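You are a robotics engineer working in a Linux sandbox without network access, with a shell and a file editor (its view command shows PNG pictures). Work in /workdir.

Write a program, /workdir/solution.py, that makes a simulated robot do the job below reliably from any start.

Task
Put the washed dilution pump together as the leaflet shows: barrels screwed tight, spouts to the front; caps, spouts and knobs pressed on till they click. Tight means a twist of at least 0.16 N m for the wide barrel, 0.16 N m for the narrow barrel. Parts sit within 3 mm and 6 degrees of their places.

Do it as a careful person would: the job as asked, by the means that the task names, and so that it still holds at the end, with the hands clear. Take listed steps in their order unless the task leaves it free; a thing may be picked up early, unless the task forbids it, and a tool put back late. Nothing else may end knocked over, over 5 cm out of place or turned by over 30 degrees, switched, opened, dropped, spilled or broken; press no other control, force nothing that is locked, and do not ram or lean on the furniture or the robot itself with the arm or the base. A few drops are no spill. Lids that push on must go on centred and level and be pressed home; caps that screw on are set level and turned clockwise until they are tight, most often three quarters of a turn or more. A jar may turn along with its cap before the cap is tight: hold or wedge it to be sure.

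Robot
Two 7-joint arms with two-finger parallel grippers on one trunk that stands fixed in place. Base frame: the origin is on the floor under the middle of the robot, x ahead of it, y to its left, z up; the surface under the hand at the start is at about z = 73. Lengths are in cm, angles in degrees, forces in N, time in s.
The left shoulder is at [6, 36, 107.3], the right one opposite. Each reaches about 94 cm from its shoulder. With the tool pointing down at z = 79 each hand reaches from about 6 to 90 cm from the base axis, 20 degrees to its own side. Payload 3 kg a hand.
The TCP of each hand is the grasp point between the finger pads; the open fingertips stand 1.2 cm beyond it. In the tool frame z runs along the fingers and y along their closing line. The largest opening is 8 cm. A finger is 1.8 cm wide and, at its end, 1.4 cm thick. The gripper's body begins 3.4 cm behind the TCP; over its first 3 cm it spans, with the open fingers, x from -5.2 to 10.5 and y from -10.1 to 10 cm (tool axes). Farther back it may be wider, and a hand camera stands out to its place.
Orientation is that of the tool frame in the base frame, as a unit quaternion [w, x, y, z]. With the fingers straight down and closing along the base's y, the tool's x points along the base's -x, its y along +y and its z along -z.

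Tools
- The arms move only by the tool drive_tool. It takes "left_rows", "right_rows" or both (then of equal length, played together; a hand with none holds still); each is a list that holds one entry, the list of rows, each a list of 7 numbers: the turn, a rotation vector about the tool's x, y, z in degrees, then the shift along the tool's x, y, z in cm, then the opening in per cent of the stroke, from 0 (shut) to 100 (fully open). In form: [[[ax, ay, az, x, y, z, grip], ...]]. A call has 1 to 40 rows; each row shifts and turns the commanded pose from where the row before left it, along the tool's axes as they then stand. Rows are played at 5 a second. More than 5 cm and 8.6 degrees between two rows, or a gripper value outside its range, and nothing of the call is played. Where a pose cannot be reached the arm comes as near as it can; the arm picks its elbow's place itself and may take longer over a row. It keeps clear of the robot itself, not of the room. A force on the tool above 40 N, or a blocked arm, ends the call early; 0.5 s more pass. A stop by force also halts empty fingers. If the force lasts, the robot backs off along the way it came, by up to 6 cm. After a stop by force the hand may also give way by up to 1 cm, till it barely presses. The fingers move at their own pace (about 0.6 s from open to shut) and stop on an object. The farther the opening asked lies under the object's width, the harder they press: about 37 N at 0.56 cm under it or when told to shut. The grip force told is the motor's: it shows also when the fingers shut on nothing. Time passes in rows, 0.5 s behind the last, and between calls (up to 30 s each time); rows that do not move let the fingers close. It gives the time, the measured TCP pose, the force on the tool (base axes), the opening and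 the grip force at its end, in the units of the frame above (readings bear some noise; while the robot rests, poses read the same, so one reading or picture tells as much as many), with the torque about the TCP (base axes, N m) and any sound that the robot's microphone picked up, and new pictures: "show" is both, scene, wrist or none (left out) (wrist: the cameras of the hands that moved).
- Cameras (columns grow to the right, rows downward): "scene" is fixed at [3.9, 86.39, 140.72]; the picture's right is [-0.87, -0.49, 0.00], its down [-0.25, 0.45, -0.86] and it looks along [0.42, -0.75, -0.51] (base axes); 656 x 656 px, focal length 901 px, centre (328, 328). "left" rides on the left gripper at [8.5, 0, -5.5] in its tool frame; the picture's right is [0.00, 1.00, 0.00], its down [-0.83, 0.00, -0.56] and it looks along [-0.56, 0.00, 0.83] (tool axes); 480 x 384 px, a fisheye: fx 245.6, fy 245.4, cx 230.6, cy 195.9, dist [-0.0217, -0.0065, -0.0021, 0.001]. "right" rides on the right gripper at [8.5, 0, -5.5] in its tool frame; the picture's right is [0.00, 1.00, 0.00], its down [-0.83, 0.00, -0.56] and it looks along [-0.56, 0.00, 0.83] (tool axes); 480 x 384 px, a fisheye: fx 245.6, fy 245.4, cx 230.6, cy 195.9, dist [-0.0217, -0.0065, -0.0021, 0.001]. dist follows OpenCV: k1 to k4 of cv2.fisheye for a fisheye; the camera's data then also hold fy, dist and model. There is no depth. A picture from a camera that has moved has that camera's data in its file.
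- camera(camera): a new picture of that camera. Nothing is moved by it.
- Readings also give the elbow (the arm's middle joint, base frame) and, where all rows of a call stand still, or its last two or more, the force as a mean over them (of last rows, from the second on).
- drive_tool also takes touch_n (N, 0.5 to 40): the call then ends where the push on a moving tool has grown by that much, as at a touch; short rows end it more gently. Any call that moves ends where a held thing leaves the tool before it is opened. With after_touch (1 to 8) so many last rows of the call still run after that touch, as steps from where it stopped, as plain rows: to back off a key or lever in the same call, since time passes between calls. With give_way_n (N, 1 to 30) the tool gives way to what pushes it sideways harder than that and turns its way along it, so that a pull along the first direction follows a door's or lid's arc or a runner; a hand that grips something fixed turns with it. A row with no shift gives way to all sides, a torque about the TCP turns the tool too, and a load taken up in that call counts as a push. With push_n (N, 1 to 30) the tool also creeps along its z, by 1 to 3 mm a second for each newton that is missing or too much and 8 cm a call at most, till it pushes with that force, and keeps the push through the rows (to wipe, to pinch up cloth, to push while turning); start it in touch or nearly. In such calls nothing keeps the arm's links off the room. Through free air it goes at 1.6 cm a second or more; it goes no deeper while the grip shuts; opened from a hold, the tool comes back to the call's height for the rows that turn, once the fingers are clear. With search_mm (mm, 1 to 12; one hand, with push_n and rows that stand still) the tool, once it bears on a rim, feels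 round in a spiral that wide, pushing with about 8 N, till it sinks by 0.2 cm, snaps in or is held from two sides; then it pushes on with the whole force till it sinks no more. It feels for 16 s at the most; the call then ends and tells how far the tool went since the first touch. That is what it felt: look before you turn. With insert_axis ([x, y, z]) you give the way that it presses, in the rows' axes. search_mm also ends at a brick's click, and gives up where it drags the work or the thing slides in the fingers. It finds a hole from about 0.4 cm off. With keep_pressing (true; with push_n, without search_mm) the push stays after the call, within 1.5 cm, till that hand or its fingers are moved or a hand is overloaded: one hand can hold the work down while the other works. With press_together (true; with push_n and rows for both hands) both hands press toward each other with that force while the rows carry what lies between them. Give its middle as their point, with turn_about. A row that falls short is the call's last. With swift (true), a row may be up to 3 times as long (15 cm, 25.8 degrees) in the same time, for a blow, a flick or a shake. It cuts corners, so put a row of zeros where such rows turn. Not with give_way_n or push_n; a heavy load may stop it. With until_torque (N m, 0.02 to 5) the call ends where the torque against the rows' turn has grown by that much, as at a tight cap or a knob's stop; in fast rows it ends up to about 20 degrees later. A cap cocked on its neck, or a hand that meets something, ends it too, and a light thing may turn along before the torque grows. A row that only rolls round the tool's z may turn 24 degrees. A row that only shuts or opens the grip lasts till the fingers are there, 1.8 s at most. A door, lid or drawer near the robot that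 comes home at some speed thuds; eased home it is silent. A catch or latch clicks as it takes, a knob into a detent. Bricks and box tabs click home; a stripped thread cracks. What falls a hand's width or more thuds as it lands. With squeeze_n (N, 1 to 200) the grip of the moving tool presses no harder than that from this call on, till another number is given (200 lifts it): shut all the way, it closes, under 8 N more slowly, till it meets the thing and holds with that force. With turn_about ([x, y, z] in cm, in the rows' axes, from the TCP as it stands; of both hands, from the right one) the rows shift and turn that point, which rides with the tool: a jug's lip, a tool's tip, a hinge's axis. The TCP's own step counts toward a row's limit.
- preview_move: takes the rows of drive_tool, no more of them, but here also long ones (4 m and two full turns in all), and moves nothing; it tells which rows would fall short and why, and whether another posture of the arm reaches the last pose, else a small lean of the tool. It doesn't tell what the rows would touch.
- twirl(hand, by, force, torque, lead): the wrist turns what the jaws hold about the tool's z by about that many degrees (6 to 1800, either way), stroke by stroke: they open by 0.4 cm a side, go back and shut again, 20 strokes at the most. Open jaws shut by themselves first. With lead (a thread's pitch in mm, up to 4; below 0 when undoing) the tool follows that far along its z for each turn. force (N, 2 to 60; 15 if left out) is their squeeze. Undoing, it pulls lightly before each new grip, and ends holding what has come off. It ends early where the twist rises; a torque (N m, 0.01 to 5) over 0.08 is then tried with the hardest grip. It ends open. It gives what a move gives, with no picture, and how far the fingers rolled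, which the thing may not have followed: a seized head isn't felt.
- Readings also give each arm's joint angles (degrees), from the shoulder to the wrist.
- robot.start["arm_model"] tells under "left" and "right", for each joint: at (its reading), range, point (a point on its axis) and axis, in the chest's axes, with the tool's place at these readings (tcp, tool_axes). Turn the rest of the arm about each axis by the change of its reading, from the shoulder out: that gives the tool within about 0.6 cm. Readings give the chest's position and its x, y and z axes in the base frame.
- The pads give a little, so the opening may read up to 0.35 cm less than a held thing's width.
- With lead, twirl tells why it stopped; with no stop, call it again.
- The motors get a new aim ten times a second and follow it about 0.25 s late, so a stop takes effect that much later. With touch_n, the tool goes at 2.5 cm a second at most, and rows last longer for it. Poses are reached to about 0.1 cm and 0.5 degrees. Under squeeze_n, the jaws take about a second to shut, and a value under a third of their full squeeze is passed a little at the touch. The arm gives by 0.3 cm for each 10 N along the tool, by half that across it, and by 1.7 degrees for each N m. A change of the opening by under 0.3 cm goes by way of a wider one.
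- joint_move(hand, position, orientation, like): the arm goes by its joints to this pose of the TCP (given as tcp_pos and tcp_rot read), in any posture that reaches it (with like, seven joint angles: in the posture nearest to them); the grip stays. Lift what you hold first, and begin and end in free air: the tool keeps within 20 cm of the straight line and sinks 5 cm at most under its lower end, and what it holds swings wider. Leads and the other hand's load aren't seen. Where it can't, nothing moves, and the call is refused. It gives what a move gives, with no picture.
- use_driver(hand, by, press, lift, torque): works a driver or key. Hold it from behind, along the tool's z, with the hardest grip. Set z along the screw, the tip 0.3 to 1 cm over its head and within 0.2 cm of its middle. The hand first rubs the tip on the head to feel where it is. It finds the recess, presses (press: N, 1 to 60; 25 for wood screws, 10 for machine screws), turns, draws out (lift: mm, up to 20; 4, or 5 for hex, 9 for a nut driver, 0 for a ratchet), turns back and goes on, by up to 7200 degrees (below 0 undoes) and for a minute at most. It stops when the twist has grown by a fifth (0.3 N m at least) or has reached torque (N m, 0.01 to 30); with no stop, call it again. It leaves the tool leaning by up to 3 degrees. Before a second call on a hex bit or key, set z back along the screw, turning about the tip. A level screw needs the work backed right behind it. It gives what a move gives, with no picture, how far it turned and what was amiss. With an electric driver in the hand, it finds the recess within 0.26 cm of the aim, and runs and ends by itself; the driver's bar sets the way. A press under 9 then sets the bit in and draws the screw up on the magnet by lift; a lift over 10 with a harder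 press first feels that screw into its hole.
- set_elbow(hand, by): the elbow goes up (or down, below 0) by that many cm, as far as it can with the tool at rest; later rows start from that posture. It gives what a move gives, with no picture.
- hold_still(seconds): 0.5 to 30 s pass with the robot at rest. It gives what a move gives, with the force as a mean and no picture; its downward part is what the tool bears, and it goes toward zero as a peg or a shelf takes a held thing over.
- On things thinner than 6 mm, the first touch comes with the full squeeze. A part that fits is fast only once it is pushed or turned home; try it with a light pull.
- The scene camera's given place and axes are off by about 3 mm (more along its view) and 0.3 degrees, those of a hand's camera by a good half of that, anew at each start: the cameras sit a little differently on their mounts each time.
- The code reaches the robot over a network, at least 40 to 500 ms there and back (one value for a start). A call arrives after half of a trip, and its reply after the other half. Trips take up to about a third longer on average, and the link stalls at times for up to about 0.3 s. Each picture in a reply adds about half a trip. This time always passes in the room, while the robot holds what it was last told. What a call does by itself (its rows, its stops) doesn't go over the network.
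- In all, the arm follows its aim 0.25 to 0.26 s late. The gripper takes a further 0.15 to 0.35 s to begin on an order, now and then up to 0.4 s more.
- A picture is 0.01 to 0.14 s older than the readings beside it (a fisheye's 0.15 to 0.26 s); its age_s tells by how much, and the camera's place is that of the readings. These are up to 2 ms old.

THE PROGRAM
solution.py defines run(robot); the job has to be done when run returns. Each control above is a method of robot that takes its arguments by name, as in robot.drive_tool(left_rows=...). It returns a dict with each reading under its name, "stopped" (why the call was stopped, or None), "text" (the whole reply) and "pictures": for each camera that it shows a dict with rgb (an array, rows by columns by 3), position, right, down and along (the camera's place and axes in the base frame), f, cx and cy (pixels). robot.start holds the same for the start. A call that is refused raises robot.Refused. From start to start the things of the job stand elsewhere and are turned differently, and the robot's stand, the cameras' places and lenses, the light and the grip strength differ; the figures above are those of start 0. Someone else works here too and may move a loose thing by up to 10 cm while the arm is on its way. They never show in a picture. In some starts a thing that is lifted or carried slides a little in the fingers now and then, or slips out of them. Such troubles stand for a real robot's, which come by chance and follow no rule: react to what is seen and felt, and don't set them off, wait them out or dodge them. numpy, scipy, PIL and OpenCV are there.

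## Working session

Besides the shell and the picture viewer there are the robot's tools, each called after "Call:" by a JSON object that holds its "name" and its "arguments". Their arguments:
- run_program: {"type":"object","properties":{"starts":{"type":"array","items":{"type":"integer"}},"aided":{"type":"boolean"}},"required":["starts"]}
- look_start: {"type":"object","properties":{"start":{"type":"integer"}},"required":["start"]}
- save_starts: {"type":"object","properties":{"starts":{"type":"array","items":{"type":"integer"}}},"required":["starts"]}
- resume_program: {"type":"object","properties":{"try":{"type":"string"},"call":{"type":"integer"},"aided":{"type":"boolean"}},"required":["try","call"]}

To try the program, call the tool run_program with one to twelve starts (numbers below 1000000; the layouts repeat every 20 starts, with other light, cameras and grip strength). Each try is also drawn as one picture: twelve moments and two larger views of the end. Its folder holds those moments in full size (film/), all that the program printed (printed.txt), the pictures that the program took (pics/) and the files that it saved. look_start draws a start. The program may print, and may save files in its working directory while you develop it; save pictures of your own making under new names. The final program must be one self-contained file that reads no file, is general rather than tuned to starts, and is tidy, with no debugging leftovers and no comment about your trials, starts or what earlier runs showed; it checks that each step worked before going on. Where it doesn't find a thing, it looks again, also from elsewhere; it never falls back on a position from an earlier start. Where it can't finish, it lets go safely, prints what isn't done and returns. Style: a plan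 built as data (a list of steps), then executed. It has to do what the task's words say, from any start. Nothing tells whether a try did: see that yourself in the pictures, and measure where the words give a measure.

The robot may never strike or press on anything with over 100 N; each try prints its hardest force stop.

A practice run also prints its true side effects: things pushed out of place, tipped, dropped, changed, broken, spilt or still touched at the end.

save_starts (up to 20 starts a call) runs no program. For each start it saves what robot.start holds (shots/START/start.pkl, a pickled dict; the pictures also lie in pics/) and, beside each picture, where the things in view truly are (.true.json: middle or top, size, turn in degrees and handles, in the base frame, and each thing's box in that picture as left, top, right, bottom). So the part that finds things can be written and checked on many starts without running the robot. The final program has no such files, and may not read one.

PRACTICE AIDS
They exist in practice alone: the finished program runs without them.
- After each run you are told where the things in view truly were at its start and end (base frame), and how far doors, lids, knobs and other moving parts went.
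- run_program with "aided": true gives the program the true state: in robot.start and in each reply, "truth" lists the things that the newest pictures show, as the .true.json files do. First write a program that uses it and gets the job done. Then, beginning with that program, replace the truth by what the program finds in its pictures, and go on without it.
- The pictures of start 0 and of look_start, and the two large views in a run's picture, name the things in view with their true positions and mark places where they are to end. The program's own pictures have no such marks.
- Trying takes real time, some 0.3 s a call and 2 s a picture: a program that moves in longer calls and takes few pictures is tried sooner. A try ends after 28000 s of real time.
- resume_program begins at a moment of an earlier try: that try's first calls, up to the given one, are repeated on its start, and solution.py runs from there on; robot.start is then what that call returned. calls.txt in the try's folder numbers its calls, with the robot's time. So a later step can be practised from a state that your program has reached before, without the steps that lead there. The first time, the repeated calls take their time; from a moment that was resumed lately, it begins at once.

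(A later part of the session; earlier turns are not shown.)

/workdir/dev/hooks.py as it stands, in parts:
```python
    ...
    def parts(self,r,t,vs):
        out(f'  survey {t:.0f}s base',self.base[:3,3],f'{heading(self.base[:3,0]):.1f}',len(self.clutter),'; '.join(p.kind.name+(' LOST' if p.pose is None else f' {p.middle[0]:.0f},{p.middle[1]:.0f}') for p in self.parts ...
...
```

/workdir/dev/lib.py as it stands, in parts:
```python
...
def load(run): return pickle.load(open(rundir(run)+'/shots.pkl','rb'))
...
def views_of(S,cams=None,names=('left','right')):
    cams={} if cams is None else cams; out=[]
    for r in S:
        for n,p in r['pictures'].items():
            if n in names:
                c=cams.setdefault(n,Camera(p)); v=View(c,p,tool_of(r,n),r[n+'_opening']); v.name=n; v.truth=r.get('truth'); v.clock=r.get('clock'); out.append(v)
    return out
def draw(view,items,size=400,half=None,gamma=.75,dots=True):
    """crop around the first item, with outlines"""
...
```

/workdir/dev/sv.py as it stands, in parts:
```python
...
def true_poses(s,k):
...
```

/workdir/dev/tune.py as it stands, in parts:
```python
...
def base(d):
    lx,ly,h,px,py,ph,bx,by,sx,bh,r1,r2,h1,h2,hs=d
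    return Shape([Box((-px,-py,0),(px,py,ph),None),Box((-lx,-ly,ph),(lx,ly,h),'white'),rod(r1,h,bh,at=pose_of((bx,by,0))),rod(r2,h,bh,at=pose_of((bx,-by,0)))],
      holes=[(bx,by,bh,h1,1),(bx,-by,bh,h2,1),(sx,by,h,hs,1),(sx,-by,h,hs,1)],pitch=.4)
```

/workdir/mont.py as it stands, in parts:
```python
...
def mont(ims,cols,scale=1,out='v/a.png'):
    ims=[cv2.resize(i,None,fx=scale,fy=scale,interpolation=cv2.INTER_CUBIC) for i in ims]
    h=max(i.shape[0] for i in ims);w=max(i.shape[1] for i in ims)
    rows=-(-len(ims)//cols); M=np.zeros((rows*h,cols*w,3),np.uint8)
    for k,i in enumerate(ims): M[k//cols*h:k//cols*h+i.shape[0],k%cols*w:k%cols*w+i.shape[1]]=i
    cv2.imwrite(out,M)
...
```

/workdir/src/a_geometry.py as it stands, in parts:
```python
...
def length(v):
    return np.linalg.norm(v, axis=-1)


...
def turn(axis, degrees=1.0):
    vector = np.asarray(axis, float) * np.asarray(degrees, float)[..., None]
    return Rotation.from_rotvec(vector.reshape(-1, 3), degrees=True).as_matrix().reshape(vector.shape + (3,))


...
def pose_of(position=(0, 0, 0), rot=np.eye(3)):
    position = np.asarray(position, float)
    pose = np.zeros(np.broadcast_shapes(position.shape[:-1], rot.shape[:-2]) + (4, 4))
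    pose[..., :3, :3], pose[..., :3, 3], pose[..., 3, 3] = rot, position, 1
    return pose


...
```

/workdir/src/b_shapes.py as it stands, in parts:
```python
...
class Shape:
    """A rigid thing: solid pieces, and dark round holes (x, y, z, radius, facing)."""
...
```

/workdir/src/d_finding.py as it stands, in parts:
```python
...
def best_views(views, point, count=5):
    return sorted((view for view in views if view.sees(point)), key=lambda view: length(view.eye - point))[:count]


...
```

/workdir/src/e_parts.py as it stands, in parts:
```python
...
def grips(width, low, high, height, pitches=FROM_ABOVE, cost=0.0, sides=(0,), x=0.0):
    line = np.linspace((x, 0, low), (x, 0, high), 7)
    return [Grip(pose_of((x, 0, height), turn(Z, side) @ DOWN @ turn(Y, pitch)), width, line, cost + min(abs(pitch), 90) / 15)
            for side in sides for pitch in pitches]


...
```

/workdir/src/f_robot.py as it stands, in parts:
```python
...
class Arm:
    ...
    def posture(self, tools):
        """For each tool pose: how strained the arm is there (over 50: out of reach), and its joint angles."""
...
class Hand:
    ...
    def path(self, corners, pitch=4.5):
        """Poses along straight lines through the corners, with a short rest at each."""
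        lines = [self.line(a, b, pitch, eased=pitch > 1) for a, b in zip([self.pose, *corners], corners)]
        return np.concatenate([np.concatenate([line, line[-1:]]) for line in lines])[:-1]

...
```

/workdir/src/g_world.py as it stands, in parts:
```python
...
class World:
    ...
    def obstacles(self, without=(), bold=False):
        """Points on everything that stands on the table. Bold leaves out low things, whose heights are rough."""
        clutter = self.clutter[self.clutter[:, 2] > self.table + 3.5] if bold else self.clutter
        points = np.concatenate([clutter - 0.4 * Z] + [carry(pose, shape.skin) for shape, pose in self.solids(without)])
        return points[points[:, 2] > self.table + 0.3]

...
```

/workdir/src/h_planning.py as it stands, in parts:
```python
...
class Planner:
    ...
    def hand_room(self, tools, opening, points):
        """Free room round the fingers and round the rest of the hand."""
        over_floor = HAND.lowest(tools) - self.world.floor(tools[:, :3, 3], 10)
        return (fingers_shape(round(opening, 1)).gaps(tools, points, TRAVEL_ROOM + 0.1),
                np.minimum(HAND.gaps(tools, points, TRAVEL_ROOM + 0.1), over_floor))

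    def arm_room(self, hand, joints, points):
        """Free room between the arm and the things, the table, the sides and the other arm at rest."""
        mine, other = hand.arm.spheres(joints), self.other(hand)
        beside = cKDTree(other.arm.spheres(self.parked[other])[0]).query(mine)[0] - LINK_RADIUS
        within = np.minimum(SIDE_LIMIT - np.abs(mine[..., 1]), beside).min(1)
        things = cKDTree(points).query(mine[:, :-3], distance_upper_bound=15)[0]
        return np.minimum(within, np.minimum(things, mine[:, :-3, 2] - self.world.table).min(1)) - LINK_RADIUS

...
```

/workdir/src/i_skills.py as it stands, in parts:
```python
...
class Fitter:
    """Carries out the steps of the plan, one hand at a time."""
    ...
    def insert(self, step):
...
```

```bash
cd /workdir; cat > t2.py <<'EOF'
import sys; sys.path.insert(0,'dev')
from sv import *
np.set_printoptions(precision=1,linewidth=250)
class Fake:
    Refused=Exception
    def __init__(s,st): s.start=st
s=0
S=load(f'010_start{s}'); F=Fitter(Fake(S[0]),PLAN); W=F.world; P=F.planner
W.base,m0,m1,W.clutter,W.heights,poses=pickle.load(open(f'v/world{s}.pkl','rb')); W.mats=[(MAT,m0),(MAT,m1)]
i,j=((np.array([52,45])-W.ground.low)*2).astype(int)
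print((W.heights[i-7:i+9,j-9:j+8]-73).round().astype(int))
for step,p in list(zip(PLAN,W.parts))[:11]: p.pose,p.fitted=W.base@step.home,True
p=W.parts[11]; step=PLAN[11]; g=W.base@step.entered; pts=W.obstacles()
for gr in SPOUT_KIND.grips:
    T=(g@gr.tool)[None]; f,b=P.hand_room(T,gr.opening,pts)
    o=[]
    for h in F.hands:
        st,J=h.arm.posture(T); o+=[st[0],P.arm_room(h,J,pts)[0]]
    print(T[0,:3,2],T[0,:3,0],f,b,np.array(o))
vs=views_of(S)[2:14]
ims=[draw(v,[(Shape([rod(1.75,0,7.5),rod(.8,7.5,11.5)]),pose_of((52,45,73))),(KNOB,pose_of((55.2,41.9,74.9),turn(Y,180)))],size=380) for v in best_views(vs,np.array([52,45,78.]),4)]
mont(ims,4)
EOF
OMP_NUM_THREADS=1 python3 t2.py
```

```text
[[ 0  0  0  0  0  0  0  0  0  0  0  0  0  0  0  0  0]
 [ 0  0  0  0  0  0  0  0  0  0  0  0  0  0  0  0  0]
 [ 0  0  0  0  0  0  0  0  0  0  0  0  0  0  0  0  0]
 [ 0  0  0  0  0  0  0  6  8  8  7  6  0  0  0  0  0]
 [ 0  0  0  0  0  0  9 10 10 10  9  8  1  0  0  0  0]
 [ 0  0  0  0  0 11 11 11 11 11 10  9  7  0  0  0  0]
 [ 0  0  0  0  0 11 11 12 12 12 11  9  7  0  0  0  0]
 [ 0  0  0  0  0 11 11 12 12 12 11  9  6  1  0  0  0]
 [ 0  0  0  0  0  8 10 12 12 12 10  9  6  1  0  0  0]
 [ 0  0  0  0  0  6  8  9 10 10  9  7  2  0  0  0  0]
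 [ 0  0  0  0  0  0  0  7  7  7  6  0  0  0  0  0  0]
 [ 0  0  0  0  0  0  0  0  0  0  0  0  0  0  0  0  0]
 [ 0  0  0  0  0  0  0  0  0  0  0  0  0  0  0  0  0]
 [ 0  0  0  0  0  0  0  0  0  0  0  0  0  0  0  0  0]
 [ 0  0  0  0  0  0  0  0  0  0  0  0  0  0  0  0  0]
 [ 0  0  0  0  0  0  0  0  0  0  0  0  0  0  0  0  0]]
[ 0. -0. -1.] [1. 0. 0.] [2.6] [-0.6] [0.  8.2 0.  8.2]
[ 0.3  0.  -1. ] [1.  0.  0.3] [2.6] [-1.3] [ 0.  13.8  0.7 18.5]
[-0.3 -0.  -1. ] [ 1.   0.  -0.3] [2.] [-0.6] [0.  6.5 0.  6.5]
[ 0.5  0.  -0.9] [0.9 0.  0.5] [2.6] [0.2] [ 0.  15.3  3.6 20.8]
[-0.5 -0.  -0.9] [ 0.9  0.  -0.5] [1.3] [-1.6] [0.  5.3 0.  5.3]
[ 0.7  0.  -0.7] [0.7 0.  0.7] [2.6] [0.6] [  1.1  18.1 107.4  17.8]
[-0.7 -0.  -0.7] [ 0.7  0.  -0.7] [1.] [-2.1] [0.  5.1 0.  5.1]
[ 0.9  0.  -0.5] [0.5 0.  0.9] [2.6] [-0.1] [  1.7  13.8 107.7  13.3]
[-0.9 -0.  -0.5] [ 0.5  0.  -0.9] [0.7] [-2.1] [2.2 4.4 0.  5.9]
[ 0. -0. -1.] [-1. -0. -0.] [2.6] [0.] [0.  8.2 0.  8.2]
[-0.3 -0.  -1. ] [-1.  -0.   0.3] [2.] [-1.5] [0.  6.5 0.  6.5]
[ 0.3  0.  -1. ] [-1.  -0.  -0.3] [2.6] [1.4] [ 0.  13.8  0.7 18.5]
[-0.5 -0.  -0.9] [-0.9 -0.   0.5] [1.3] [-1.8] [0.  5.3 0.  5.3]
[ 0.5  0.  -0.9] [-0.9 -0.  -0.5] [2.6] [1.3] [ 0.  15.3  3.6 20.8]
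[-0.7 -0.  -0.7] [-0.7 -0.   0.7] [1.] [-2.1] [0.  5.1 0.  5.1]
[ 0.7  0.  -0.7] [-0.7 -0.  -0.7] [2.6] [0.6] [  5.1  18.1 107.4  17.8]
[-0.9 -0.  -0.5] [-0.5 -0.   0.9] [0.7] [-2.1] [2.1 4.4 0.  5.9]
[ 0.9  0.  -0.5] [-0.5 -0.  -0.9] [2.6] [-0.1] [  6.4  13.8 107.8  13.3]
```

View /workdir/v/a.png

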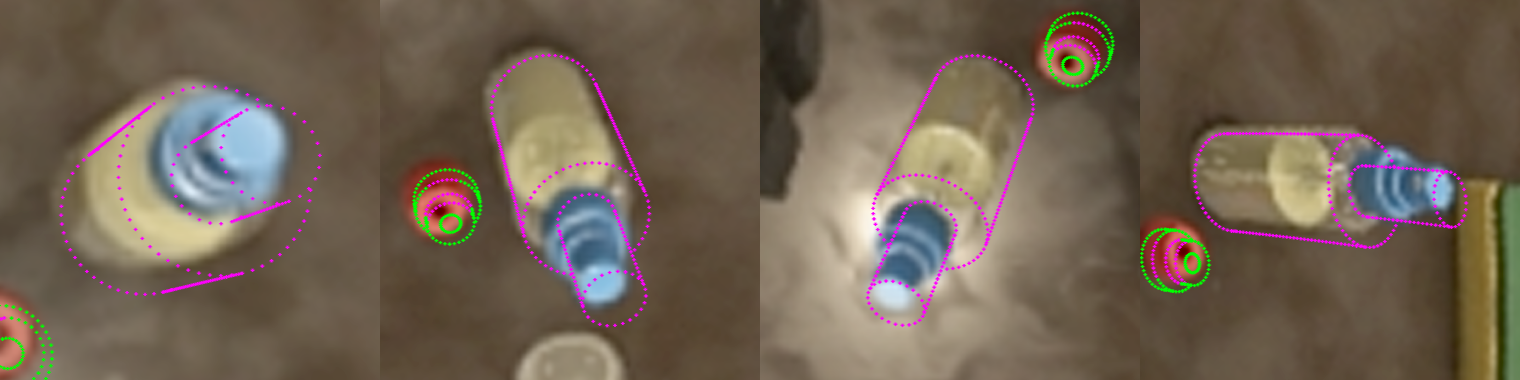

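```bash
cd /workdir; cat > t2.py <<'EOF'
import sys; sys.path.insert(0,'dev')
from sv import *
np.set_printoptions(precision=1,linewidth=250)
class Fake:
    Refused=Exception
    def __init__(s,st): s.start=st
s=0
S=load(f'010_start{s}'); F=Fitter(Fake(S[0]),PLAN); W=F.world; P=F.planner
W.base,m0,m1,W.clutter,W.heights,poses=pickle.load(open(f'v/world{s}.pkl','rb')); W.mats=[(MAT,m0),(MAT,m1)]
for step,p in list(zip(PLAN,W.parts))[:11]: p.pose,p.fitted=W.base@step.home,True
p=W.parts[11]; W.put(p,true_poses(0,SPOUT_KIND)[1]); g=p.pose; pts=W.obstacles([p])
for gr in SPOUT_KIND.grips[9:]:
    T=(g@gr.tool)[None]; f,b=P.hand_room(T,gr.opening,pts)
    o=[]
    for h in F.hands:
        st,J=h.arm.posture(T); o+=[st[0],P.arm_room(h,J,pts)[0],J[0]]
    print(T[0,:3,2],T[0,:3,0],f,b,*o)
print(W.clutter[(length(W.clutter[:,:2]-g[:2,3])<12)].round(0).tolist())
EOF
OMP_NUM_THREADS=1 python3 t2.py
```

```text
[ 0.  0. -1.] [0.1 1.  0. ] [2.6] [2.6] 103.5978429769455 6.281034379908403 [ 33.6  76.9   0.   34.   -0.   65.5 -60.4] 2.0665690894445854 19.143696435607502 [ 22.8  58.5  -6.   68.4   6.4  53.4 109.8]
[ 0.   0.3 -1. ] [0.1 1.  0.3] [2.6] [2.6] 102.40660880792969 6.045357672882924 [ 39.3  74.6  -8.2  37.7  -4.1  70.4 -56.2] 0.2289833182440508 17.367645872004942 [13.5 55.7  4.1 75.2 15.2 45.  99.3]
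[-0.  -0.3 -1. ] [ 0.1  1.  -0.3] [2.6] [2.6] 110.38873321922935 5.465074258478275 [ 29.8  90.6   8.9  11.6   4.5  68.5 -65.9] 50.13273996224339 20.60978684703933 [ 30.7  65.4 -16.   56.7   1.2  65.8 116. ]
[ 0.   0.5 -0.9] [0.1 0.9 0.5] [2.6] [2.6] 101.52496944740416 5.681205205116104 [ 45.4  73.7 -15.9  41.2  -7.7  75.  -53.8] 0.0 15.879623406996089 [ 5.9 55.8 11.7 78.4 29.5 41.7 84.3]
[-0.  -0.5 -0.9] [ 0.1  0.9 -0.5] [2.6] [2.4] 106.80378401591128 6.419782128150928 [ 24.7  86.6  17.8  23.3  11.8  58.  -74.9] 109.78820211163216 5.358085710609865 [ 31.6  82.6 -23.   26.4  -3.1  87.  116. ]
[ 0.   0.7 -0.7] [0.  0.7 0.7] [2.6] [2.2] 100.83319014767156 3.3292985005751348 [ 52.   74.1 -24.4  44.8  -9.9  78.4 -53.4] 0.0 4.756574618161908 [-1.6 58.1 18.8 78.7 43.2 43.4 69.4]
[-0.  -0.7 -0.7] [ 0.   0.7 -0.7] [2.6] [0.9] 106.65099226103057 6.697666636971304 [ 21.2  87.3  22.5  26.3  25.2  54.6 -86.8] 113.2796251102646 2.7927113819350318 [ 34.4  90.4 -33.9  16.3  -3.3  96.8 116. ]
[ 0.1  0.9 -0.5] [0.  0.5 0.9] [2.6] [1.9] 100.83938356097092 0.5945738877785782 [ 60.3  77.3 -37.7  48.3  -8.6  78.8 -55.7] 0.2451918813133949 0.0853952928087729 [-8.  62.5 24.3 76.8 54.2 49.4 57.2]
[-0.1 -0.9 -0.5] [ 0.   0.5 -0.9] [2.6] [-1.6] 107.53703842799898 6.82435249580983 [ 18.3  90.4  28.2  25.8  37.6  55.3 -98.8] 117.40618846971661 0.374375642521815 [ 35.6  96.  -38.2   9.  -10.3 104.7 116. ]
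[[70.0, -2.0, 75.0], [70.0, -2.0, 74.0], [72.0, -2.0, 75.0], [72.0, -2.0, 74.0], [82.0, -4.0, 76.0], [82.0, -4.0, 74.0], [82.0, -4.0, 76.0], [82.0, -4.0, 75.0], [82.0, -4.0, 73.0], [82.0, -4.0, 76.0], [82.0, -4.0, 74.0], [82.0, -4.0, 76.0], [82.0, -4.0, 75.0], [82.0, -4.0, 73.0], [82.0, -2.0, 75.0], [82.0, -2.0, 74.0], [82.0, -2.0, 77.0], [82.0, -2.0, 75.0], [82.0, -2.0, 74.0], [84.0, -2.0, 75.0], [84.0, -2.0, 74.0], [84.0, -2.0, 77.0], [84.0, -2.0, 75.0], [84.0, -2.0, 74.0], [86.0, -20.0, 75.0], [86.0, -20.0, 73.0], [86.0, -18.0, 75.0], [86.0, -18.0, 73.0], [86.0, -18.0, 75.0], [86.0, -18.0, 73.0], [86.0, -16.0, 75.0], [86.0, -16.0, 73.0], [86.0, -16.0, 75.0], [86.0, -16.0, 73.0], [86.0, -14.0, 75.0], [86.0, -14.0, 73.0], [86.0, -14.0, 75.0], [86.0, -14.0, 73.0], [86.0, -12.0, 75.0], [86.0, -12.0, 73.0], [86.0, -12.0, 75.0], [86.0, -12.0, 73.0], [86.0, -10.0, 75.0], [86.0, -10.0, 73.0], [86.0, -10.0, 75.0], [86.0, -10.0, 73.0], [86.0, -8.0, 75.0], [86.0, -8.0, 73.0], [86.0, -8.0, 75.0], [86.0, -8.0, 73.0], [86.0, -6.0, 75.0], [86.0, -6.0, 73.0], [86.0, -6.0, 75.0], [86.0, -6.0, 73.0], [86.0, -4.0, 75.0], [86.0, -4.0, 73.0], [88.0, -18.0, 77.0], [88.0, -18.0, 75.0], [88.0, -18.0, 77.0], [88.0, -18.0, 75.0], [88.0, -16.0, 77.0], [88.0, -16.0, 75.0], [88.0, -16.0, 77.0], [88.0, -16.0, 75.0], [88.0, -14.0, 77.0], [88.0, -14.0, 75.0], [88.0, -14.0, 77.0], [88.0, -14.0, 75.0], [88.0, -12.0, 77.0], [88.0, -12.0, 75.0], [88.0, -12.0, 77.0], [88.0, -12.0, 75.0], [88.0, -10.0, 77.0], [88.0, -10.0, 75.0], [88.0, -10.0, 77.0], [88.0, -10.0, 75.0], [88.0, -8.0, 77.0], [88.0, -8.0, 75.0], [88.0, -8.0, 77.0], [88.0, -8.0, 75.0], [88.0, -6.0, 77.0], [88.0, -6.0, 75.0], [88.0, -6.0, 77.0], [88.0, -6.0, 75.0], [88.0, -16.0, 78.0], [88.0, -16.0, 77.0], [88.0, -16.0, 78.0], [88.0, -16.0, 77.0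], [88.0, -14.0, 78.0], [88.0, -14.0, 77.0], [88.0, -14.0, 78.0], [88.0, -14.0, 77.0], [88.0, -12.0, 78.0], [88.0, -12.0, 77.0], [88.0, -12.0, 78.0], [88.0, -12.0, 77.0], [88.0, -10.0, 78.0], [88.0, -10.0, 77.0], [88.0, -10.0, 78.0], [88.0, -10.0, 77.0], [88.0, -8.0, 78.0], [88.0, -8.0, 77.0], [88.0, -8.0, 78.0], [88.0, -8.0, 77.0], [90.0, -14.0, 80.0], [90.0, -14.0, 79.0], [90.0, -12.0, 80.0], [90.0, -12.0, 79.0], [90.0, -12.0, 80.0], [90.0, -12.0, 79.0], [90.0, -10.0, 80.0], [90.0, -10.0, 79.0]]
```

```bash
cd /workdir && ls && wc -l src/*.py dev/*.py && cat src/a_geometry.py src/b_shapes.py
```

```text
__pycache__
dev
mont.py
mount0.pkl
o1.txt
o2.txt
pics
runs
shots
solution.py
src
start0
t.py
t2.py
tr.py
v
   101 src/a_geometry.py
   243 src/b_shapes.py
   207 src/c_vision.py
   187 src/d_finding.py
   135 src/e_parts.py
   191 src/f_robot.py
   184 src/g_world.py
   183 src/h_planning.py
   341 src/i_skills.py
    60 src/j_plan.py
    25 dev/cam.py
    75 dev/hooks.py
    81 dev/lab.py
    56 dev/lib.py
    27 dev/sv.py
    34 dev/tune.py
  2130 total
import functools
import itertools
import re
from dataclasses import dataclass, field

import cv2
import numpy as np
from scipy import ndimage
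from scipy.spatial import ConvexHull, cKDTree
from scipy.spatial.transform import Rotation


# ----------------------------------------------------------------------------- poses (4 x 4, cm, degrees)

X, Y, Z = np.eye(3)


def length(v):
    return np.linalg.norm(v, axis=-1)


def unit(v):
    v = np.asarray(v, float)
    return v / (length(v)[..., None] + 1e-12)


def turn(axis, degrees=1.0):
    vector = np.asarray(axis, float) * np.asarray(degrees, float)[..., None]
    return Rotation.from_rotvec(vector.reshape(-1, 3), degrees=True).as_matrix().reshape(vector.shape + (3,))


def turn_vector(rot):
    return Rotation.from_matrix(rot).as_rotvec(degrees=True)


def angle_between(a, b):
    return np.degrees(np.arccos(np.clip(np.sum(unit(a) * unit(b), -1), -1, 1)))


def swing(a, b):
    """The smallest rotation that takes direction a to direction b."""
    return turn(unit(np.cross(a, np.asarray(b) + (1e-7, 2e-7, 0))), angle_between(a, b))


def bearing(degrees):
    radians = np.radians(degrees)
    return np.stack([np.cos(radians), np.sin(radians), 0 * radians], -1)


def heading(v):
    return np.degrees(np.arctan2(v[..., 1], v[..., 0]))


def wrap(degrees):
    return (degrees + 180) % 360 - 180


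def pose_of(position=(0, 0, 0), rot=np.eye(3)):
    position = np.asarray(position, float)
    pose = np.zeros(np.broadcast_shapes(position.shape[:-1], rot.shape[:-2]) + (4, 4))
    pose[..., :3, :3], pose[..., :3, 3], pose[..., 3, 3] = rot, position, 1
    return pose


def inverse(pose):
    back = np.swapaxes(pose[..., :3, :3], -1, -2)
    return pose_of(-(back @ pose[..., :3, 3:])[..., 0], back)


def carry(pose, points):
    """Points moved by a pose, or by each of several poses."""
    points = np.asarray(points, float)
    origin = pose[..., :3, 3]
    return points @ np.swapaxes(pose[..., :3, :3], -1, -2) + (origin[..., None, :] if points.ndim > 1 else origin)


def shifted(pose, by):
    return pose_of(pose[..., :3, 3] + by, pose[..., :3, :3])


def turned(pose, rot, about):
    return pose_of(about + rot @ (pose[:3, 3] - about), rot @ pose[:3, :3])


def tilt_of(pose):
    return angle_between(pose[..., :3, 2], Z)


def steps_between(a, b, pitch):
    """Middles of equal steps of about this pitch from a to b."""
    count = max(1, round(abs(b - a) / pitch))
    return a + (np.arange(count) + 0.5) / count * (b - a)


def grid(*axes):
    return np.stack(np.meshgrid(*axes, indexing="ij"), -1).reshape(-1, len(axes))


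def ramp(value, low, high):
    return np.clip((value - low) / (high - low), 0, 1)


# ----------------------------------------------------------------------------- shapes

def slab(start, step, low, high):
    """Where the lines start + t * step enter and leave low..high."""
    step = np.where(np.abs(step) < 1e-9, 1e-9, step)
    a, b = (low - start) / step, (high - start) / step
    return np.minimum(a, b), np.maximum(a, b)


def circle(radius, z, pitch):
    angle = steps_between(0, 2 * np.pi, min(pitch / radius, 0.5))
    c, s = np.cos(angle), np.sin(angle)
    return np.stack([radius * c, radius * s, z + 0 * c], 1), np.stack([-s, c, 0 * c], 1)


class Piece:
    """A simple body. It gives its edges as seen from an eye, where rays meet it, and its distance."""
    inset = 0.02

    def __init__(self, paint=None, at=None):
        self.paint = paint
        self.at = np.eye(4) if at is None else at
        self.back = inverse(self.at)


class Round(Piece):
    """A turned body about z with a profile of (radius, z) corners."""

    def __init__(self, profile, paint=None, at=None, rims=True):
        super().__init__(paint, at)
        self.profile, self.rims = profile, rims
        self.bands = [(a, b) for a, b in zip(profile, profile[1:]) if b[1] > a[1]]
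        self.radii, self.lows, self.highs = np.array(
            [(min(a[0], b[0]), a[1], b[1]) for a, b in self.bands]).T[:, :, None]

    def edges(self, eye, pitch):
        found = [circle(r, z, pitch) for r, z in self.profile] if self.rims else []
        for (r0, z0), (r1, z1) in self.bands:
            slope = (r1 - r0) / (z1 - z0)
            cosine = (r0 + slope * (eye[2] - z0)) / (np.hypot(*eye[:2]) + 1e-9)
            if abs(cosine) < 1:
                z = steps_between(z0, z1, pitch)[:, None]
                for side in (1, -1):
                    out = bearing(np.degrees(np.arctan2(eye[1], eye[0]) + side * np.arccos(cosine)))
                    found.append((out * (r0 + slope * (z - z0)) + z * Z, unit(out * slope + Z) + 0 * z))
        return found

    def meet(self, eye, rays):
        a = rays[:, 0] ** 2 + rays[:, 1] ** 2 + 1e-12
        b = rays[:, :2] @ eye[:2]
        square = b * b - a * (eye[:2] @ eye[:2] - (self.radii - self.inset) ** 2)
        root = np.sqrt(np.maximum(square, 0))
        enter, leave = slab(eye[2], rays[:, 2], self.lows, self.highs)
        enter, leave = np.maximum(enter, (-b - root) / a), np.minimum(leave, (root - b) / a)
        return np.where((square > 0) & (enter < leave) & (leave > 0), enter, np.inf).min(0)

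    def distance(self, points):
        radii = np.array([[max(a[0], b[0])] for a, b in self.bands])
        out = np.hypot(points[:, 0], points[:, 1]) - radii
        over = np.maximum(self.lows - points[:, 2], points[:, 2] - self.highs)
        return (np.hypot(np.maximum(out, 0), np.maximum(over, 0)) + np.minimum(np.maximum(out, over), 0)).min(0)

    def skin(self, pitch):
        levels = list(self.profile) + [(a[0], z) for a, b in self.bands for z in steps_between(a[1], b[1], pitch)]
        return np.concatenate([circle(r, z, pitch)[0] for r, z in levels])


class Box(Piece):
    def __init__(self, low, high, paint=None, at=None):
        super().__init__(paint, at)
        self.low, self.high = np.minimum(low, high), np.maximum(low, high)

    def edges(self, eye, pitch):
        found = []
        for k in range(3):
            spans = list(zip(self.low, self.high))
            spans[k] = steps_between(*spans[k], pitch)
            points = grid(*spans)
            found.append((points, np.eye(3)[k] + 0 * points))
        return found

    def meet(self, eye, rays):
        enter, leave = slab(eye, rays, self.low + self.inset, self.high - self.inset)
        enter, leave = enter.max(1), leave.min(1)
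        return np.where((enter < leave) & (leave > 0), enter, np.inf)

    def distance(self, points):
        out = np.maximum(self.low - points, points - self.high)
        return np.linalg.norm(np.maximum(out, 0), axis=1) + np.minimum(out.max(1), 0)

    def skin(self, pitch):
        points = grid(*[np.linspace(a, b, 2 + int((b - a) / pitch)) for a, b in zip(self.low, self.high)])
        return points[self.distance(points) > -1e-6]


class Ball(Piece):
    def __init__(self, radius):
        super().__init__(None, pose_of(radius * Z))
        self.radius = radius

    def edges(self, eye, pitch):
        near = self.radius ** 2 / np.linalg.norm(eye)
        points, tangents = circle(np.sqrt(self.radius ** 2 - near ** 2), near, pitch)
        facing = swing(Z, unit(eye))
        return [(points @ facing.T, tangents @ facing.T)]

    def meet(self, eye, rays):
        b = rays @ eye
        square = b * b - eye @ eye + (self.radius - self.inset) ** 2
        return np.where(square > 0, -b - np.sqrt(np.abs(square)), np.inf)

    def distance(self, points):
        return np.linalg.norm(points, axis=1) - self.radius

    def skin(self, pitch):
        directions = grid(*[(-1, 0, 1)] * 3)
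        return self.radius * unit(directions[directions.any(1)])


class Shape:
    """A rigid thing: solid pieces, and dark round holes (x, y, z, radius, facing)."""

    def __init__(self, pieces, holes=(), pitch=0.2):
        self.pieces, self.holes, self.pitch = list(pieces), holes, pitch
        self.skin = np.concatenate([carry(p.at, p.skin(0.7)) for p in self.pieces])
        self.hull = self.skin[ConvexHull(self.skin).vertices]
        self.middle, self.half = (self.skin.min(0) + self.skin.max(0)) / 2, np.ptp(self.skin, axis=0) / 2
        self.reach = length(self.skin - self.middle).max()
        self.height = self.skin[:, 2].max()

    def lowest(self, poses):
        return carry(poses, self.hull)[..., 2].min(-1)

    def gaps(self, poses, points, limit):
        """For each pose, how near the shape comes to the points; no more than the limit."""
        result, middles = np.full(len(poses), float(limit)), carry(poses, self.middle)
        points = points[cKDTree(middles).query(points, distance_upper_bound=self.reach + limit)[0] < np.inf]
        for first in range(0, len(poses), 64):
            local = carry(inverse(poses[first:first + 64]), points)
            near = np.nonzero((np.abs(local - self.middle) < self.half + limit).all(-1))
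            np.minimum.at(result, first + near[0], self.distance(local[near]))
        return result

    def meet(self, eye, rays):
        return np.min([p.meet(carry(p.back, eye), rays @ p.at[:3, :3]) for p in self.pieces], 0)

    def distance(self, points):
        return np.min([p.distance(carry(p.back, points)) for p in self.pieces], 0)

    def outline(self, eye, coarse=1.0):
        """Visible edge points, the direction across each edge, and the paint that lies in that direction."""
        pitch = self.pitch * coarse
        found = [(carry(p.at, points), tangents @ p.at[:3, :3].T, [p.paint or ""] * len(points))
                 for p in self.pieces for points, tangents in p.edges(carry(p.back, eye), pitch)]
        points, tangents, paints = (np.concatenate(column) for column in zip(*found))
        paints = paints.astype("U6")
        across = unit(np.cross(tangents, points - eye))
        aside = 0.006 * np.linalg.norm(eye - points, axis=1, keepdims=True) * across
        ahead, behind = (np.isfinite(self.meet(eye, unit(points + s * aside - eye))) for s in (1, -1))
        across[behind & ~ahead] *= -1
        paints[ahead == behind] = ""
        for x, y, z, radius, facing in self.holes:
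            if (eye[2] - z) * facing > 0.15 * np.linalg.norm(eye - (x, y, z)):
                rim, along = circle(radius, z, min(pitch / 2, radius / 3))
                inward = unit(np.cross(along, rim + (x, y, 0) - eye))
                inward *= -np.sign(np.sum(inward[:, :2] * rim[:, :2], 1))[:, None]
                points, across = np.vstack([points, rim + (x, y, 0)]), np.vstack([across, inward])
                paints = np.append(paints, ["dark"] * len(rim))
        seen = self.meet(eye, unit(points - eye)) > np.linalg.norm(points - eye, axis=1) - 0.04
        return points[seen], across[seen], paints[seen]


def rod(radius, low, high, paint=None, at=None, rims=True):
    return Round([(radius, low), (radius, high)], paint, at, rims)


def tube(radius, a, b):
    a, b = np.array(a, float), np.array(b, float)
    return rod(radius, 0, np.linalg.norm(b - a), at=pose_of(a, swing(Z, unit(b - a))), rims=False)


def finger_pieces(opening, inset=0.0):
    pieces = []
    for side in (1, -1):
        face = side * opening / 2
        pieces.append(Box((-0.9, face + side * inset, -0.75), (0.9, face + side * 1.5, 1.15)))
        pieces.append(Box((-1.05, face + side * max(0.3, 5 * inset), -2.0), (1.05, face + side * 2.2, -0.6)))
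        pieces.append(Box((-1.1, face + side * max(0.3, 5 * inset), -4.0), (1.1, face + side * 2.75, -2.0)))
    return pieces


@functools.lru_cache(maxsize=None)
def gripper_shape(opening):
    """What the hand hides from its own camera, in the tool frame."""
    return Shape([Box((-2.1, -10.2, -10.0), (2.1, 10.2, -3.3))] + finger_pieces(opening, 0.2))


@functools.lru_cache(maxsize=None)
def fingers_shape(opening):
    return Shape(finger_pieces(opening))


HAND = Shape([Box((-2.1, -10.2, -11), (2.1, 10.2, -3.4)), Box((-5.2, -1.8, -9), (3.1, 1.8, -4.5)),
              Box((6.4, -2, -9), (11, 2, -3.8)), Box((2, -0.6, -10.5), (8, 0.6, -5.5)),
              Box((-3, 0, -15.5), (3, 9, -11)), rod(4.6, -22, -9)])


def cage_shape(skirt, flange, paint):
    profile = [(skirt - 0.12, 0), (skirt, 0.15), (skirt, 1.2), (flange, 1.2), (flange, 1.5), (0.6, 1.5), (0.6, 2.7)]
    return Shape([Round(profile, paint)], holes=[(0, 0, 2.7, 0.3, 1)], pitch=0.15)


def cap_shape(radius, paint):
    return Shape([rod(radius, 0, 1.3, paint)], holes=[(0, 0, 1.3, 0.5, 1)], pitch=radius / 10)


def barrel_shape(collar, radius, paint):
    return Shape([rod(collar, 0, 1.7, paint), rod(radius, 1.7, 8.5)], pitch=collar / 10)


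def plunger_shape(radius):
    return Shape([rod(radius, 0, 0.9, rims=False), rod(radius, 0.9, 1.5, "white"),
                  Round([(0.45, 1.5), (0.45, 7.5), (0.29, 7.5), (0.29, 9.35)])], pitch=0.25)


def spout_shape():
    bends = [(0, 0, 3.0), (0, 0, 5.3), (0.3, 0, 6.0), (1, 0, 6.3), (3.25, 0, 6.3), (3.95, 0, 6.0), (4.25, 0, 5.3), (4.25, 0, 4.1)]
    return Shape([Round([(0.37, 0), (0.37, 1.15), (0.73, 1.15), (0.73, 3.0)], "dark")]
                 + [tube(0.25, a, b) for a, b in zip(bends, bends[1:])])


KNOB = Shape([Round([(0.75, 0), (0.75, 0.6), (1.05, 1.0), (1.05, 1.7), (0.85, 1.9)], "red")],
             holes=[(0, 0, 0, 0.32, -1)], pitch=0.15)
SPOUT = spout_shape()
BAR = Shape([Box((-7.5, -1.2, 0), (7.5, 1.2, 0.8))], holes=[(x, 0, 0.8, 0.38, 1) for x in (-4.5, 4.5)], pitch=0.4)
LEAFLET = Shape([Box((0, -21, 0), (0.2, 21, 29.7), "white", pose_of(0.5 * Z, turn(Y, 30)))], pitch=1.0)
MAT = Shape([Box((-9, -15, 0), (9, 15, 0.8), "white")], pitch=0.8)
BASE = Shape([Box((-6.5, -10.9, 0), (6.5, 10.9, 1.4)), Box((-5.1, -8.5, 1.4), (5.1, 8.5, 5), "white"),
              rod(2.2, 5, 6.2, at=pose_of((1.7, 4.5, 0))), rod(1.3, 5, 6.2, at=pose_of((1.7, -4.5, 0)))],
             holes=[(1.7, 4.5, 6.2, 0.96, 1), (1.7, -4.5, 6.2, 0.66, 1), (-3.7, 4.5, 5, 0.45, 1), (-3.7, -4.5, 5, 0.45, 1)],
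             pitch=0.4)
```

```bash
cd /workdir && cat src/c_vision.py
```

```text
# ----------------------------------------------------------------------------- pictures

class Camera:
    """A hand camera's fisheye lens, and the correction of its mount that calibration finds."""

    def __init__(self, picture):
        self.focal = np.array([picture["f"], picture["fy"]], float)
        self.centre = np.array([picture["cx"], picture["cy"]], float)
        self.dist = picture["dist"]
        self.size = np.array(picture["rgb"].shape[1::-1])
        self.mount, self.correction = np.zeros(6), np.eye(4)

    def correct(self, mount):
        self.mount, self.correction = np.array(mount), pose_of(mount[:3], turn(mount[3:]))

    def bend(self, angle):
        k, square = self.dist, angle * angle
        return angle * (1 + square * (k[0] + square * (k[1] + square * (k[2] + square * k[3]))))

    def project(self, local):
        radius = np.hypot(local[..., 0], local[..., 1]) + 1e-9
        scale = self.bend(np.arctan2(radius, local[..., 2])) / radius
        return local[..., :2] * scale[..., None] * self.focal + self.centre

    def unproject(self, pixels):
        flat = (pixels - self.centre) / self.focal
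        angles = np.linspace(0, 1.5, 300)
        angle = np.interp(np.linalg.norm(flat, axis=-1), self.bend(angles), angles)[..., None]
        return np.concatenate([unit(flat) * np.sin(angle), np.cos(angle)], -1)


def sample(image, pixels):
    """Values of an image at pixel positions; nothing outside it."""
    flat = np.asarray(pixels, np.float32).reshape(-1, 2)
    padded = np.zeros((-(-max(len(flat), 1) // 1000) * 1000, 2), np.float32)
    padded[:len(flat)] = flat
    values = cv2.remap(image, padded.reshape(-1, 1000, 2), None, cv2.INTER_LINEAR)
    return values.reshape(len(padded), -1)[:len(flat)].reshape(pixels.shape[:-1] + image.shape[2:])


def blur(image, sigma):
    return cv2.GaussianBlur(image, (0, 0), sigma)


def gradients(image):
    return cv2.Scharr(image, -1, 1, 0) / 32, cv2.Scharr(image, -1, 0, 1) / 32


class View:
    """One picture, with the maps that are drawn from it."""
    LENS_ANGLE = 1.02

    def __init__(self, camera, picture, tool, opening):
        self.camera, self.tool, self.opening = camera, tool, opening
        self.pixels = np.asarray(picture["rgb"], np.uint8)
        axes = np.array([picture["right"], picture["down"], picture["along"]], float).T
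        self.told = pose_of(picture["position"], Rotation.from_matrix(axes).as_matrix())

    @property
    def pose(self):
        return self.told @ self.camera.correction

    @property
    def eye(self):
        return self.pose[:3, 3]

    def project(self, points):
        pose = self.pose
        return self.camera.project((points - pose[:3, 3]) @ pose[:3, :3])

    @property
    @functools.lru_cache(maxsize=14)
    def rgb(self):
        return blur(self.pixels.astype(np.float32), 0.6)

    def depth(self):
        """How far each square of four pixels sees before the robot's own hand is in the way."""
        width, height = self.camera.size
        local = self.camera.unproject(grid(np.arange(0.5, height, 2), np.arange(0.5, width, 2))[:, ::-1])
        to_tool = inverse(self.tool) @ self.pose
        far = gripper_shape(round(self.opening, 1)).meet(to_tool[:3, 3], local @ to_tool[:3, :3].T)
        far = np.where(local[:, 2] > np.cos(self.LENS_ANGLE), np.minimum(far, 1e3), 0).astype(np.float32)
        return ndimage.minimum_filter(far.reshape(-1, (width + 1) // 2), 3, mode="constant")

    def sees(self, points, pixels=None):
        pixels = self.project(points) if pixels is None else pixels
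        column, row = np.moveaxis(np.clip(np.rint(pixels), 0, self.camera.size - 1).astype(int) // 2, -1, 0)
        return length(points - self.eye) < self.depth[row, column]

    def paint(self, name):
        """How strongly each pixel shows this paint."""
        r, g, b = np.moveaxis(self.rgb, -1, 0)
        total = r + g + b + 20
        if name == "blue":
            return ramp((b - r) / total, 0.0, 0.2)
        if name == "orange":
            return ramp((r - b) / total, 0.14, 0.34) * ramp((g - b) / total, 0.04, 0.11)
        if name == "red":
            return ramp((r - g) / total, 0.1, 0.3) * ramp((g - b) / total, 0.15, 0.08)
        return np.log(total) * (1.0 if name == "white" else -1.0)

    @functools.lru_cache(maxsize=14)
    def edges(self):
        """Doubled-angle direction and strength, from 0 to 1, of the edge at each pixel."""
        gx, gy = np.array(gradients(self.rgb)) / (blur(self.rgb.mean(2), 2) + 15)[..., None]
        xx, yy, xy = (gx * gx).mean(2), (gy * gy).mean(2), (gx * gy).mean(2)
        return np.dstack([xx - yy, 2 * xy, xx + yy]) / (xx + yy + 0.035 ** 2)[..., None]

    @functools.lru_cache(maxsize=40)
    def edge_field(self, name, sigma):
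        """Edge directions: signed ones up a paint's slope or, with no paint, doubled angles of any edge."""
        if not name:
            return blur(self.edges()[..., :2], sigma)
        gx, gy = gradients(blur(self.paint(name), 1.0))
        return blur(np.dstack([gx, gy]) * (self.edges()[..., 2] / np.sqrt(gx * gx + gy * gy + 0.025 ** 2))[..., None], sigma)

    def trace(self, shape, pose, coarse=1.0):
        """The shape's outline in this picture: points, pixels, unit normals, pixels per cm across, paints."""
        points, across, paints = shape.outline(carry(inverse(pose), self.eye), coarse)
        points, across = carry(pose, points), across @ pose[:3, :3].T
        along = unit(np.cross(points - self.eye, across))
        pixels, beside, ahead = self.project(np.stack([points, points + 0.01 * across, points + 0.01 * along]))
        normals = unit(ahead - pixels)[:, ::-1] * (1, -1)
        scale = np.sum((beside - pixels) * normals, 1) / 0.01
        return points, pixels, normals * np.sign(scale)[:, None], across * np.abs(scale)[:, None], paints

    def agreement(self, pixels, normals, paints, sigma):
        """For each outline pixel, from -1 to 1: is there such an edge in the picture?"""
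        result = np.zeros(pixels.shape[:-1], np.float32)
        for name in set(paints):
            mine = paints == name
            nx, ny = normals[mine].T
            wanted = (nx, ny) if name else (nx * nx - ny * ny, 2 * nx * ny)
            found = sample(self.edge_field(name, sigma), pixels[..., mine, :])
            result[..., mine] = found[..., 0] * wanted[0] + found[..., 1] * wanted[1]
        return result

    def nearest_edges(self, pixels, normals, paints, window):
        """Offset along each normal to the best edge within about the window, and that edge's weight."""
        offsets = np.arange(-np.ceil(window) - 2, np.ceil(window) + 2.1, 0.5)
        line = pixels[:, None] + normals[:, None] * offsets[:, None]
        colour = sample(self.rgb, line)
        level = colour.mean((1, 2))[:, None] + 30
        strength = np.linalg.norm(np.gradient(colour, axis=1), axis=2) * 2 / level
        for name in set(paints) - {""}:
            mine = paints == name
            slope = np.gradient(sample(self.paint(name), line[mine]), axis=1) * 2
            strength[mine] *= ramp(ndimage.maximum_filter1d(slope, 3, axis=1), 0.0, 0.08)
        left, middle, right = strength[:, :-2], strength[:, 1:-1], strength[:, 2:]
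        liking = np.sqrt(middle) * np.exp(-0.5 * (offsets[1:-1] / window) ** 2)
        best = np.where((middle >= left) & (middle > right), liking, 0).argmax(1)
        left, middle, right = (a[np.arange(len(best)), best] for a in (left, middle, right))
        fine = np.clip(0.5 * (right - left) / np.maximum(2 * middle - left - right, 1e-6), -0.5, 0.5)
        return offsets[1:-1][best] + 0.5 * fine, middle ** 2 / (middle ** 2 + 0.08 ** 2)


# ----------------------------------------------------------------------------- fitting shapes to pictures

FREE = (2.0, 2.0, 2.0, 20.0, 20.0, 20.0)
LEVEL = (2.0, 2.0, 2.0, 0.01, 0.01, 20.0)
MOUNT_DOUBT = np.array([0.17, 0.17, 0.17, 0.17, 0.17, 0.17])


def fit(shape, pose, views, doubt=FREE, axes=np.eye(3), windows=(5, 4, 3, 2, 1.5, 1.5), calibrate=False):
    """Moves a pose onto the pictures' edges. doubt: its spread in cm and degrees along and about the axes."""
    cameras = list({id(v.camera): v.camera for v in views}.values()) if calibrate else []
    stiffness = 1 / np.concatenate([doubt] + [MOUNT_DOUBT] * len(cameras)) ** 2
    moved = np.concatenate([np.zeros(6)] + [c.mount for c in cameras])
    for window in windows:
        middle = carry(pose, shape.middle)
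        normal, pull = np.diag(stiffness), -stiffness * moved
        for view in views:
            traced = view.trace(shape, pose)
            points, pixels, normals, slope, paints = (a[view.sees(traced[0], traced[1])] for a in traced)
            if len(points) < 5:
                continue
            offset, weight = view.nearest_edges(pixels, normals, paints, window)
            weight *= 0.5 / (1 + (offset / (0.45 * window)) ** 2) ** 2
            rows = np.zeros((len(points), len(moved)))
            rows[:, :6] = np.hstack([slope @ axes, np.radians(np.cross(points - middle, slope) @ axes)])
            if calibrate:
                k, own = 6 + 6 * cameras.index(view.camera), view.pose[:3, :3]
                rows[:, k:k + 6] = -np.hstack([slope @ own, np.radians(np.cross(points - view.eye, slope) @ own)])
            normal, pull = normal + rows.T @ (rows * weight[:, None]), pull + rows.T @ (weight * offset)
        step = np.linalg.solve(normal, pull)
        moved += step
        pose = shifted(turned(pose, turn(axes @ step[3:6], 1), middle), axes @ step[:3])
        for k, camera in enumerate(cameras):
            camera.correct(moved[6 + 6 * k:12 + 6 * k])
    return pose


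def match(shape, pose, views):
    """How well the pictures bear a pose out: near 0 for nothing, 0.5 and more for a clear thing."""
    total = count = 0.0
    for view in views:
        points, pixels, normals, _, paints = view.trace(shape, pose)
        seen = view.sees(points, pixels)
        if seen.any():
            weight = np.where(paints[seen] == "", 0.6, 1.0) / len(points)
            total += view.agreement(pixels[seen], normals[seen], paints[seen], 0.7) @ weight
            count += weight.sum()
    return total / max(count, 0.3)
```

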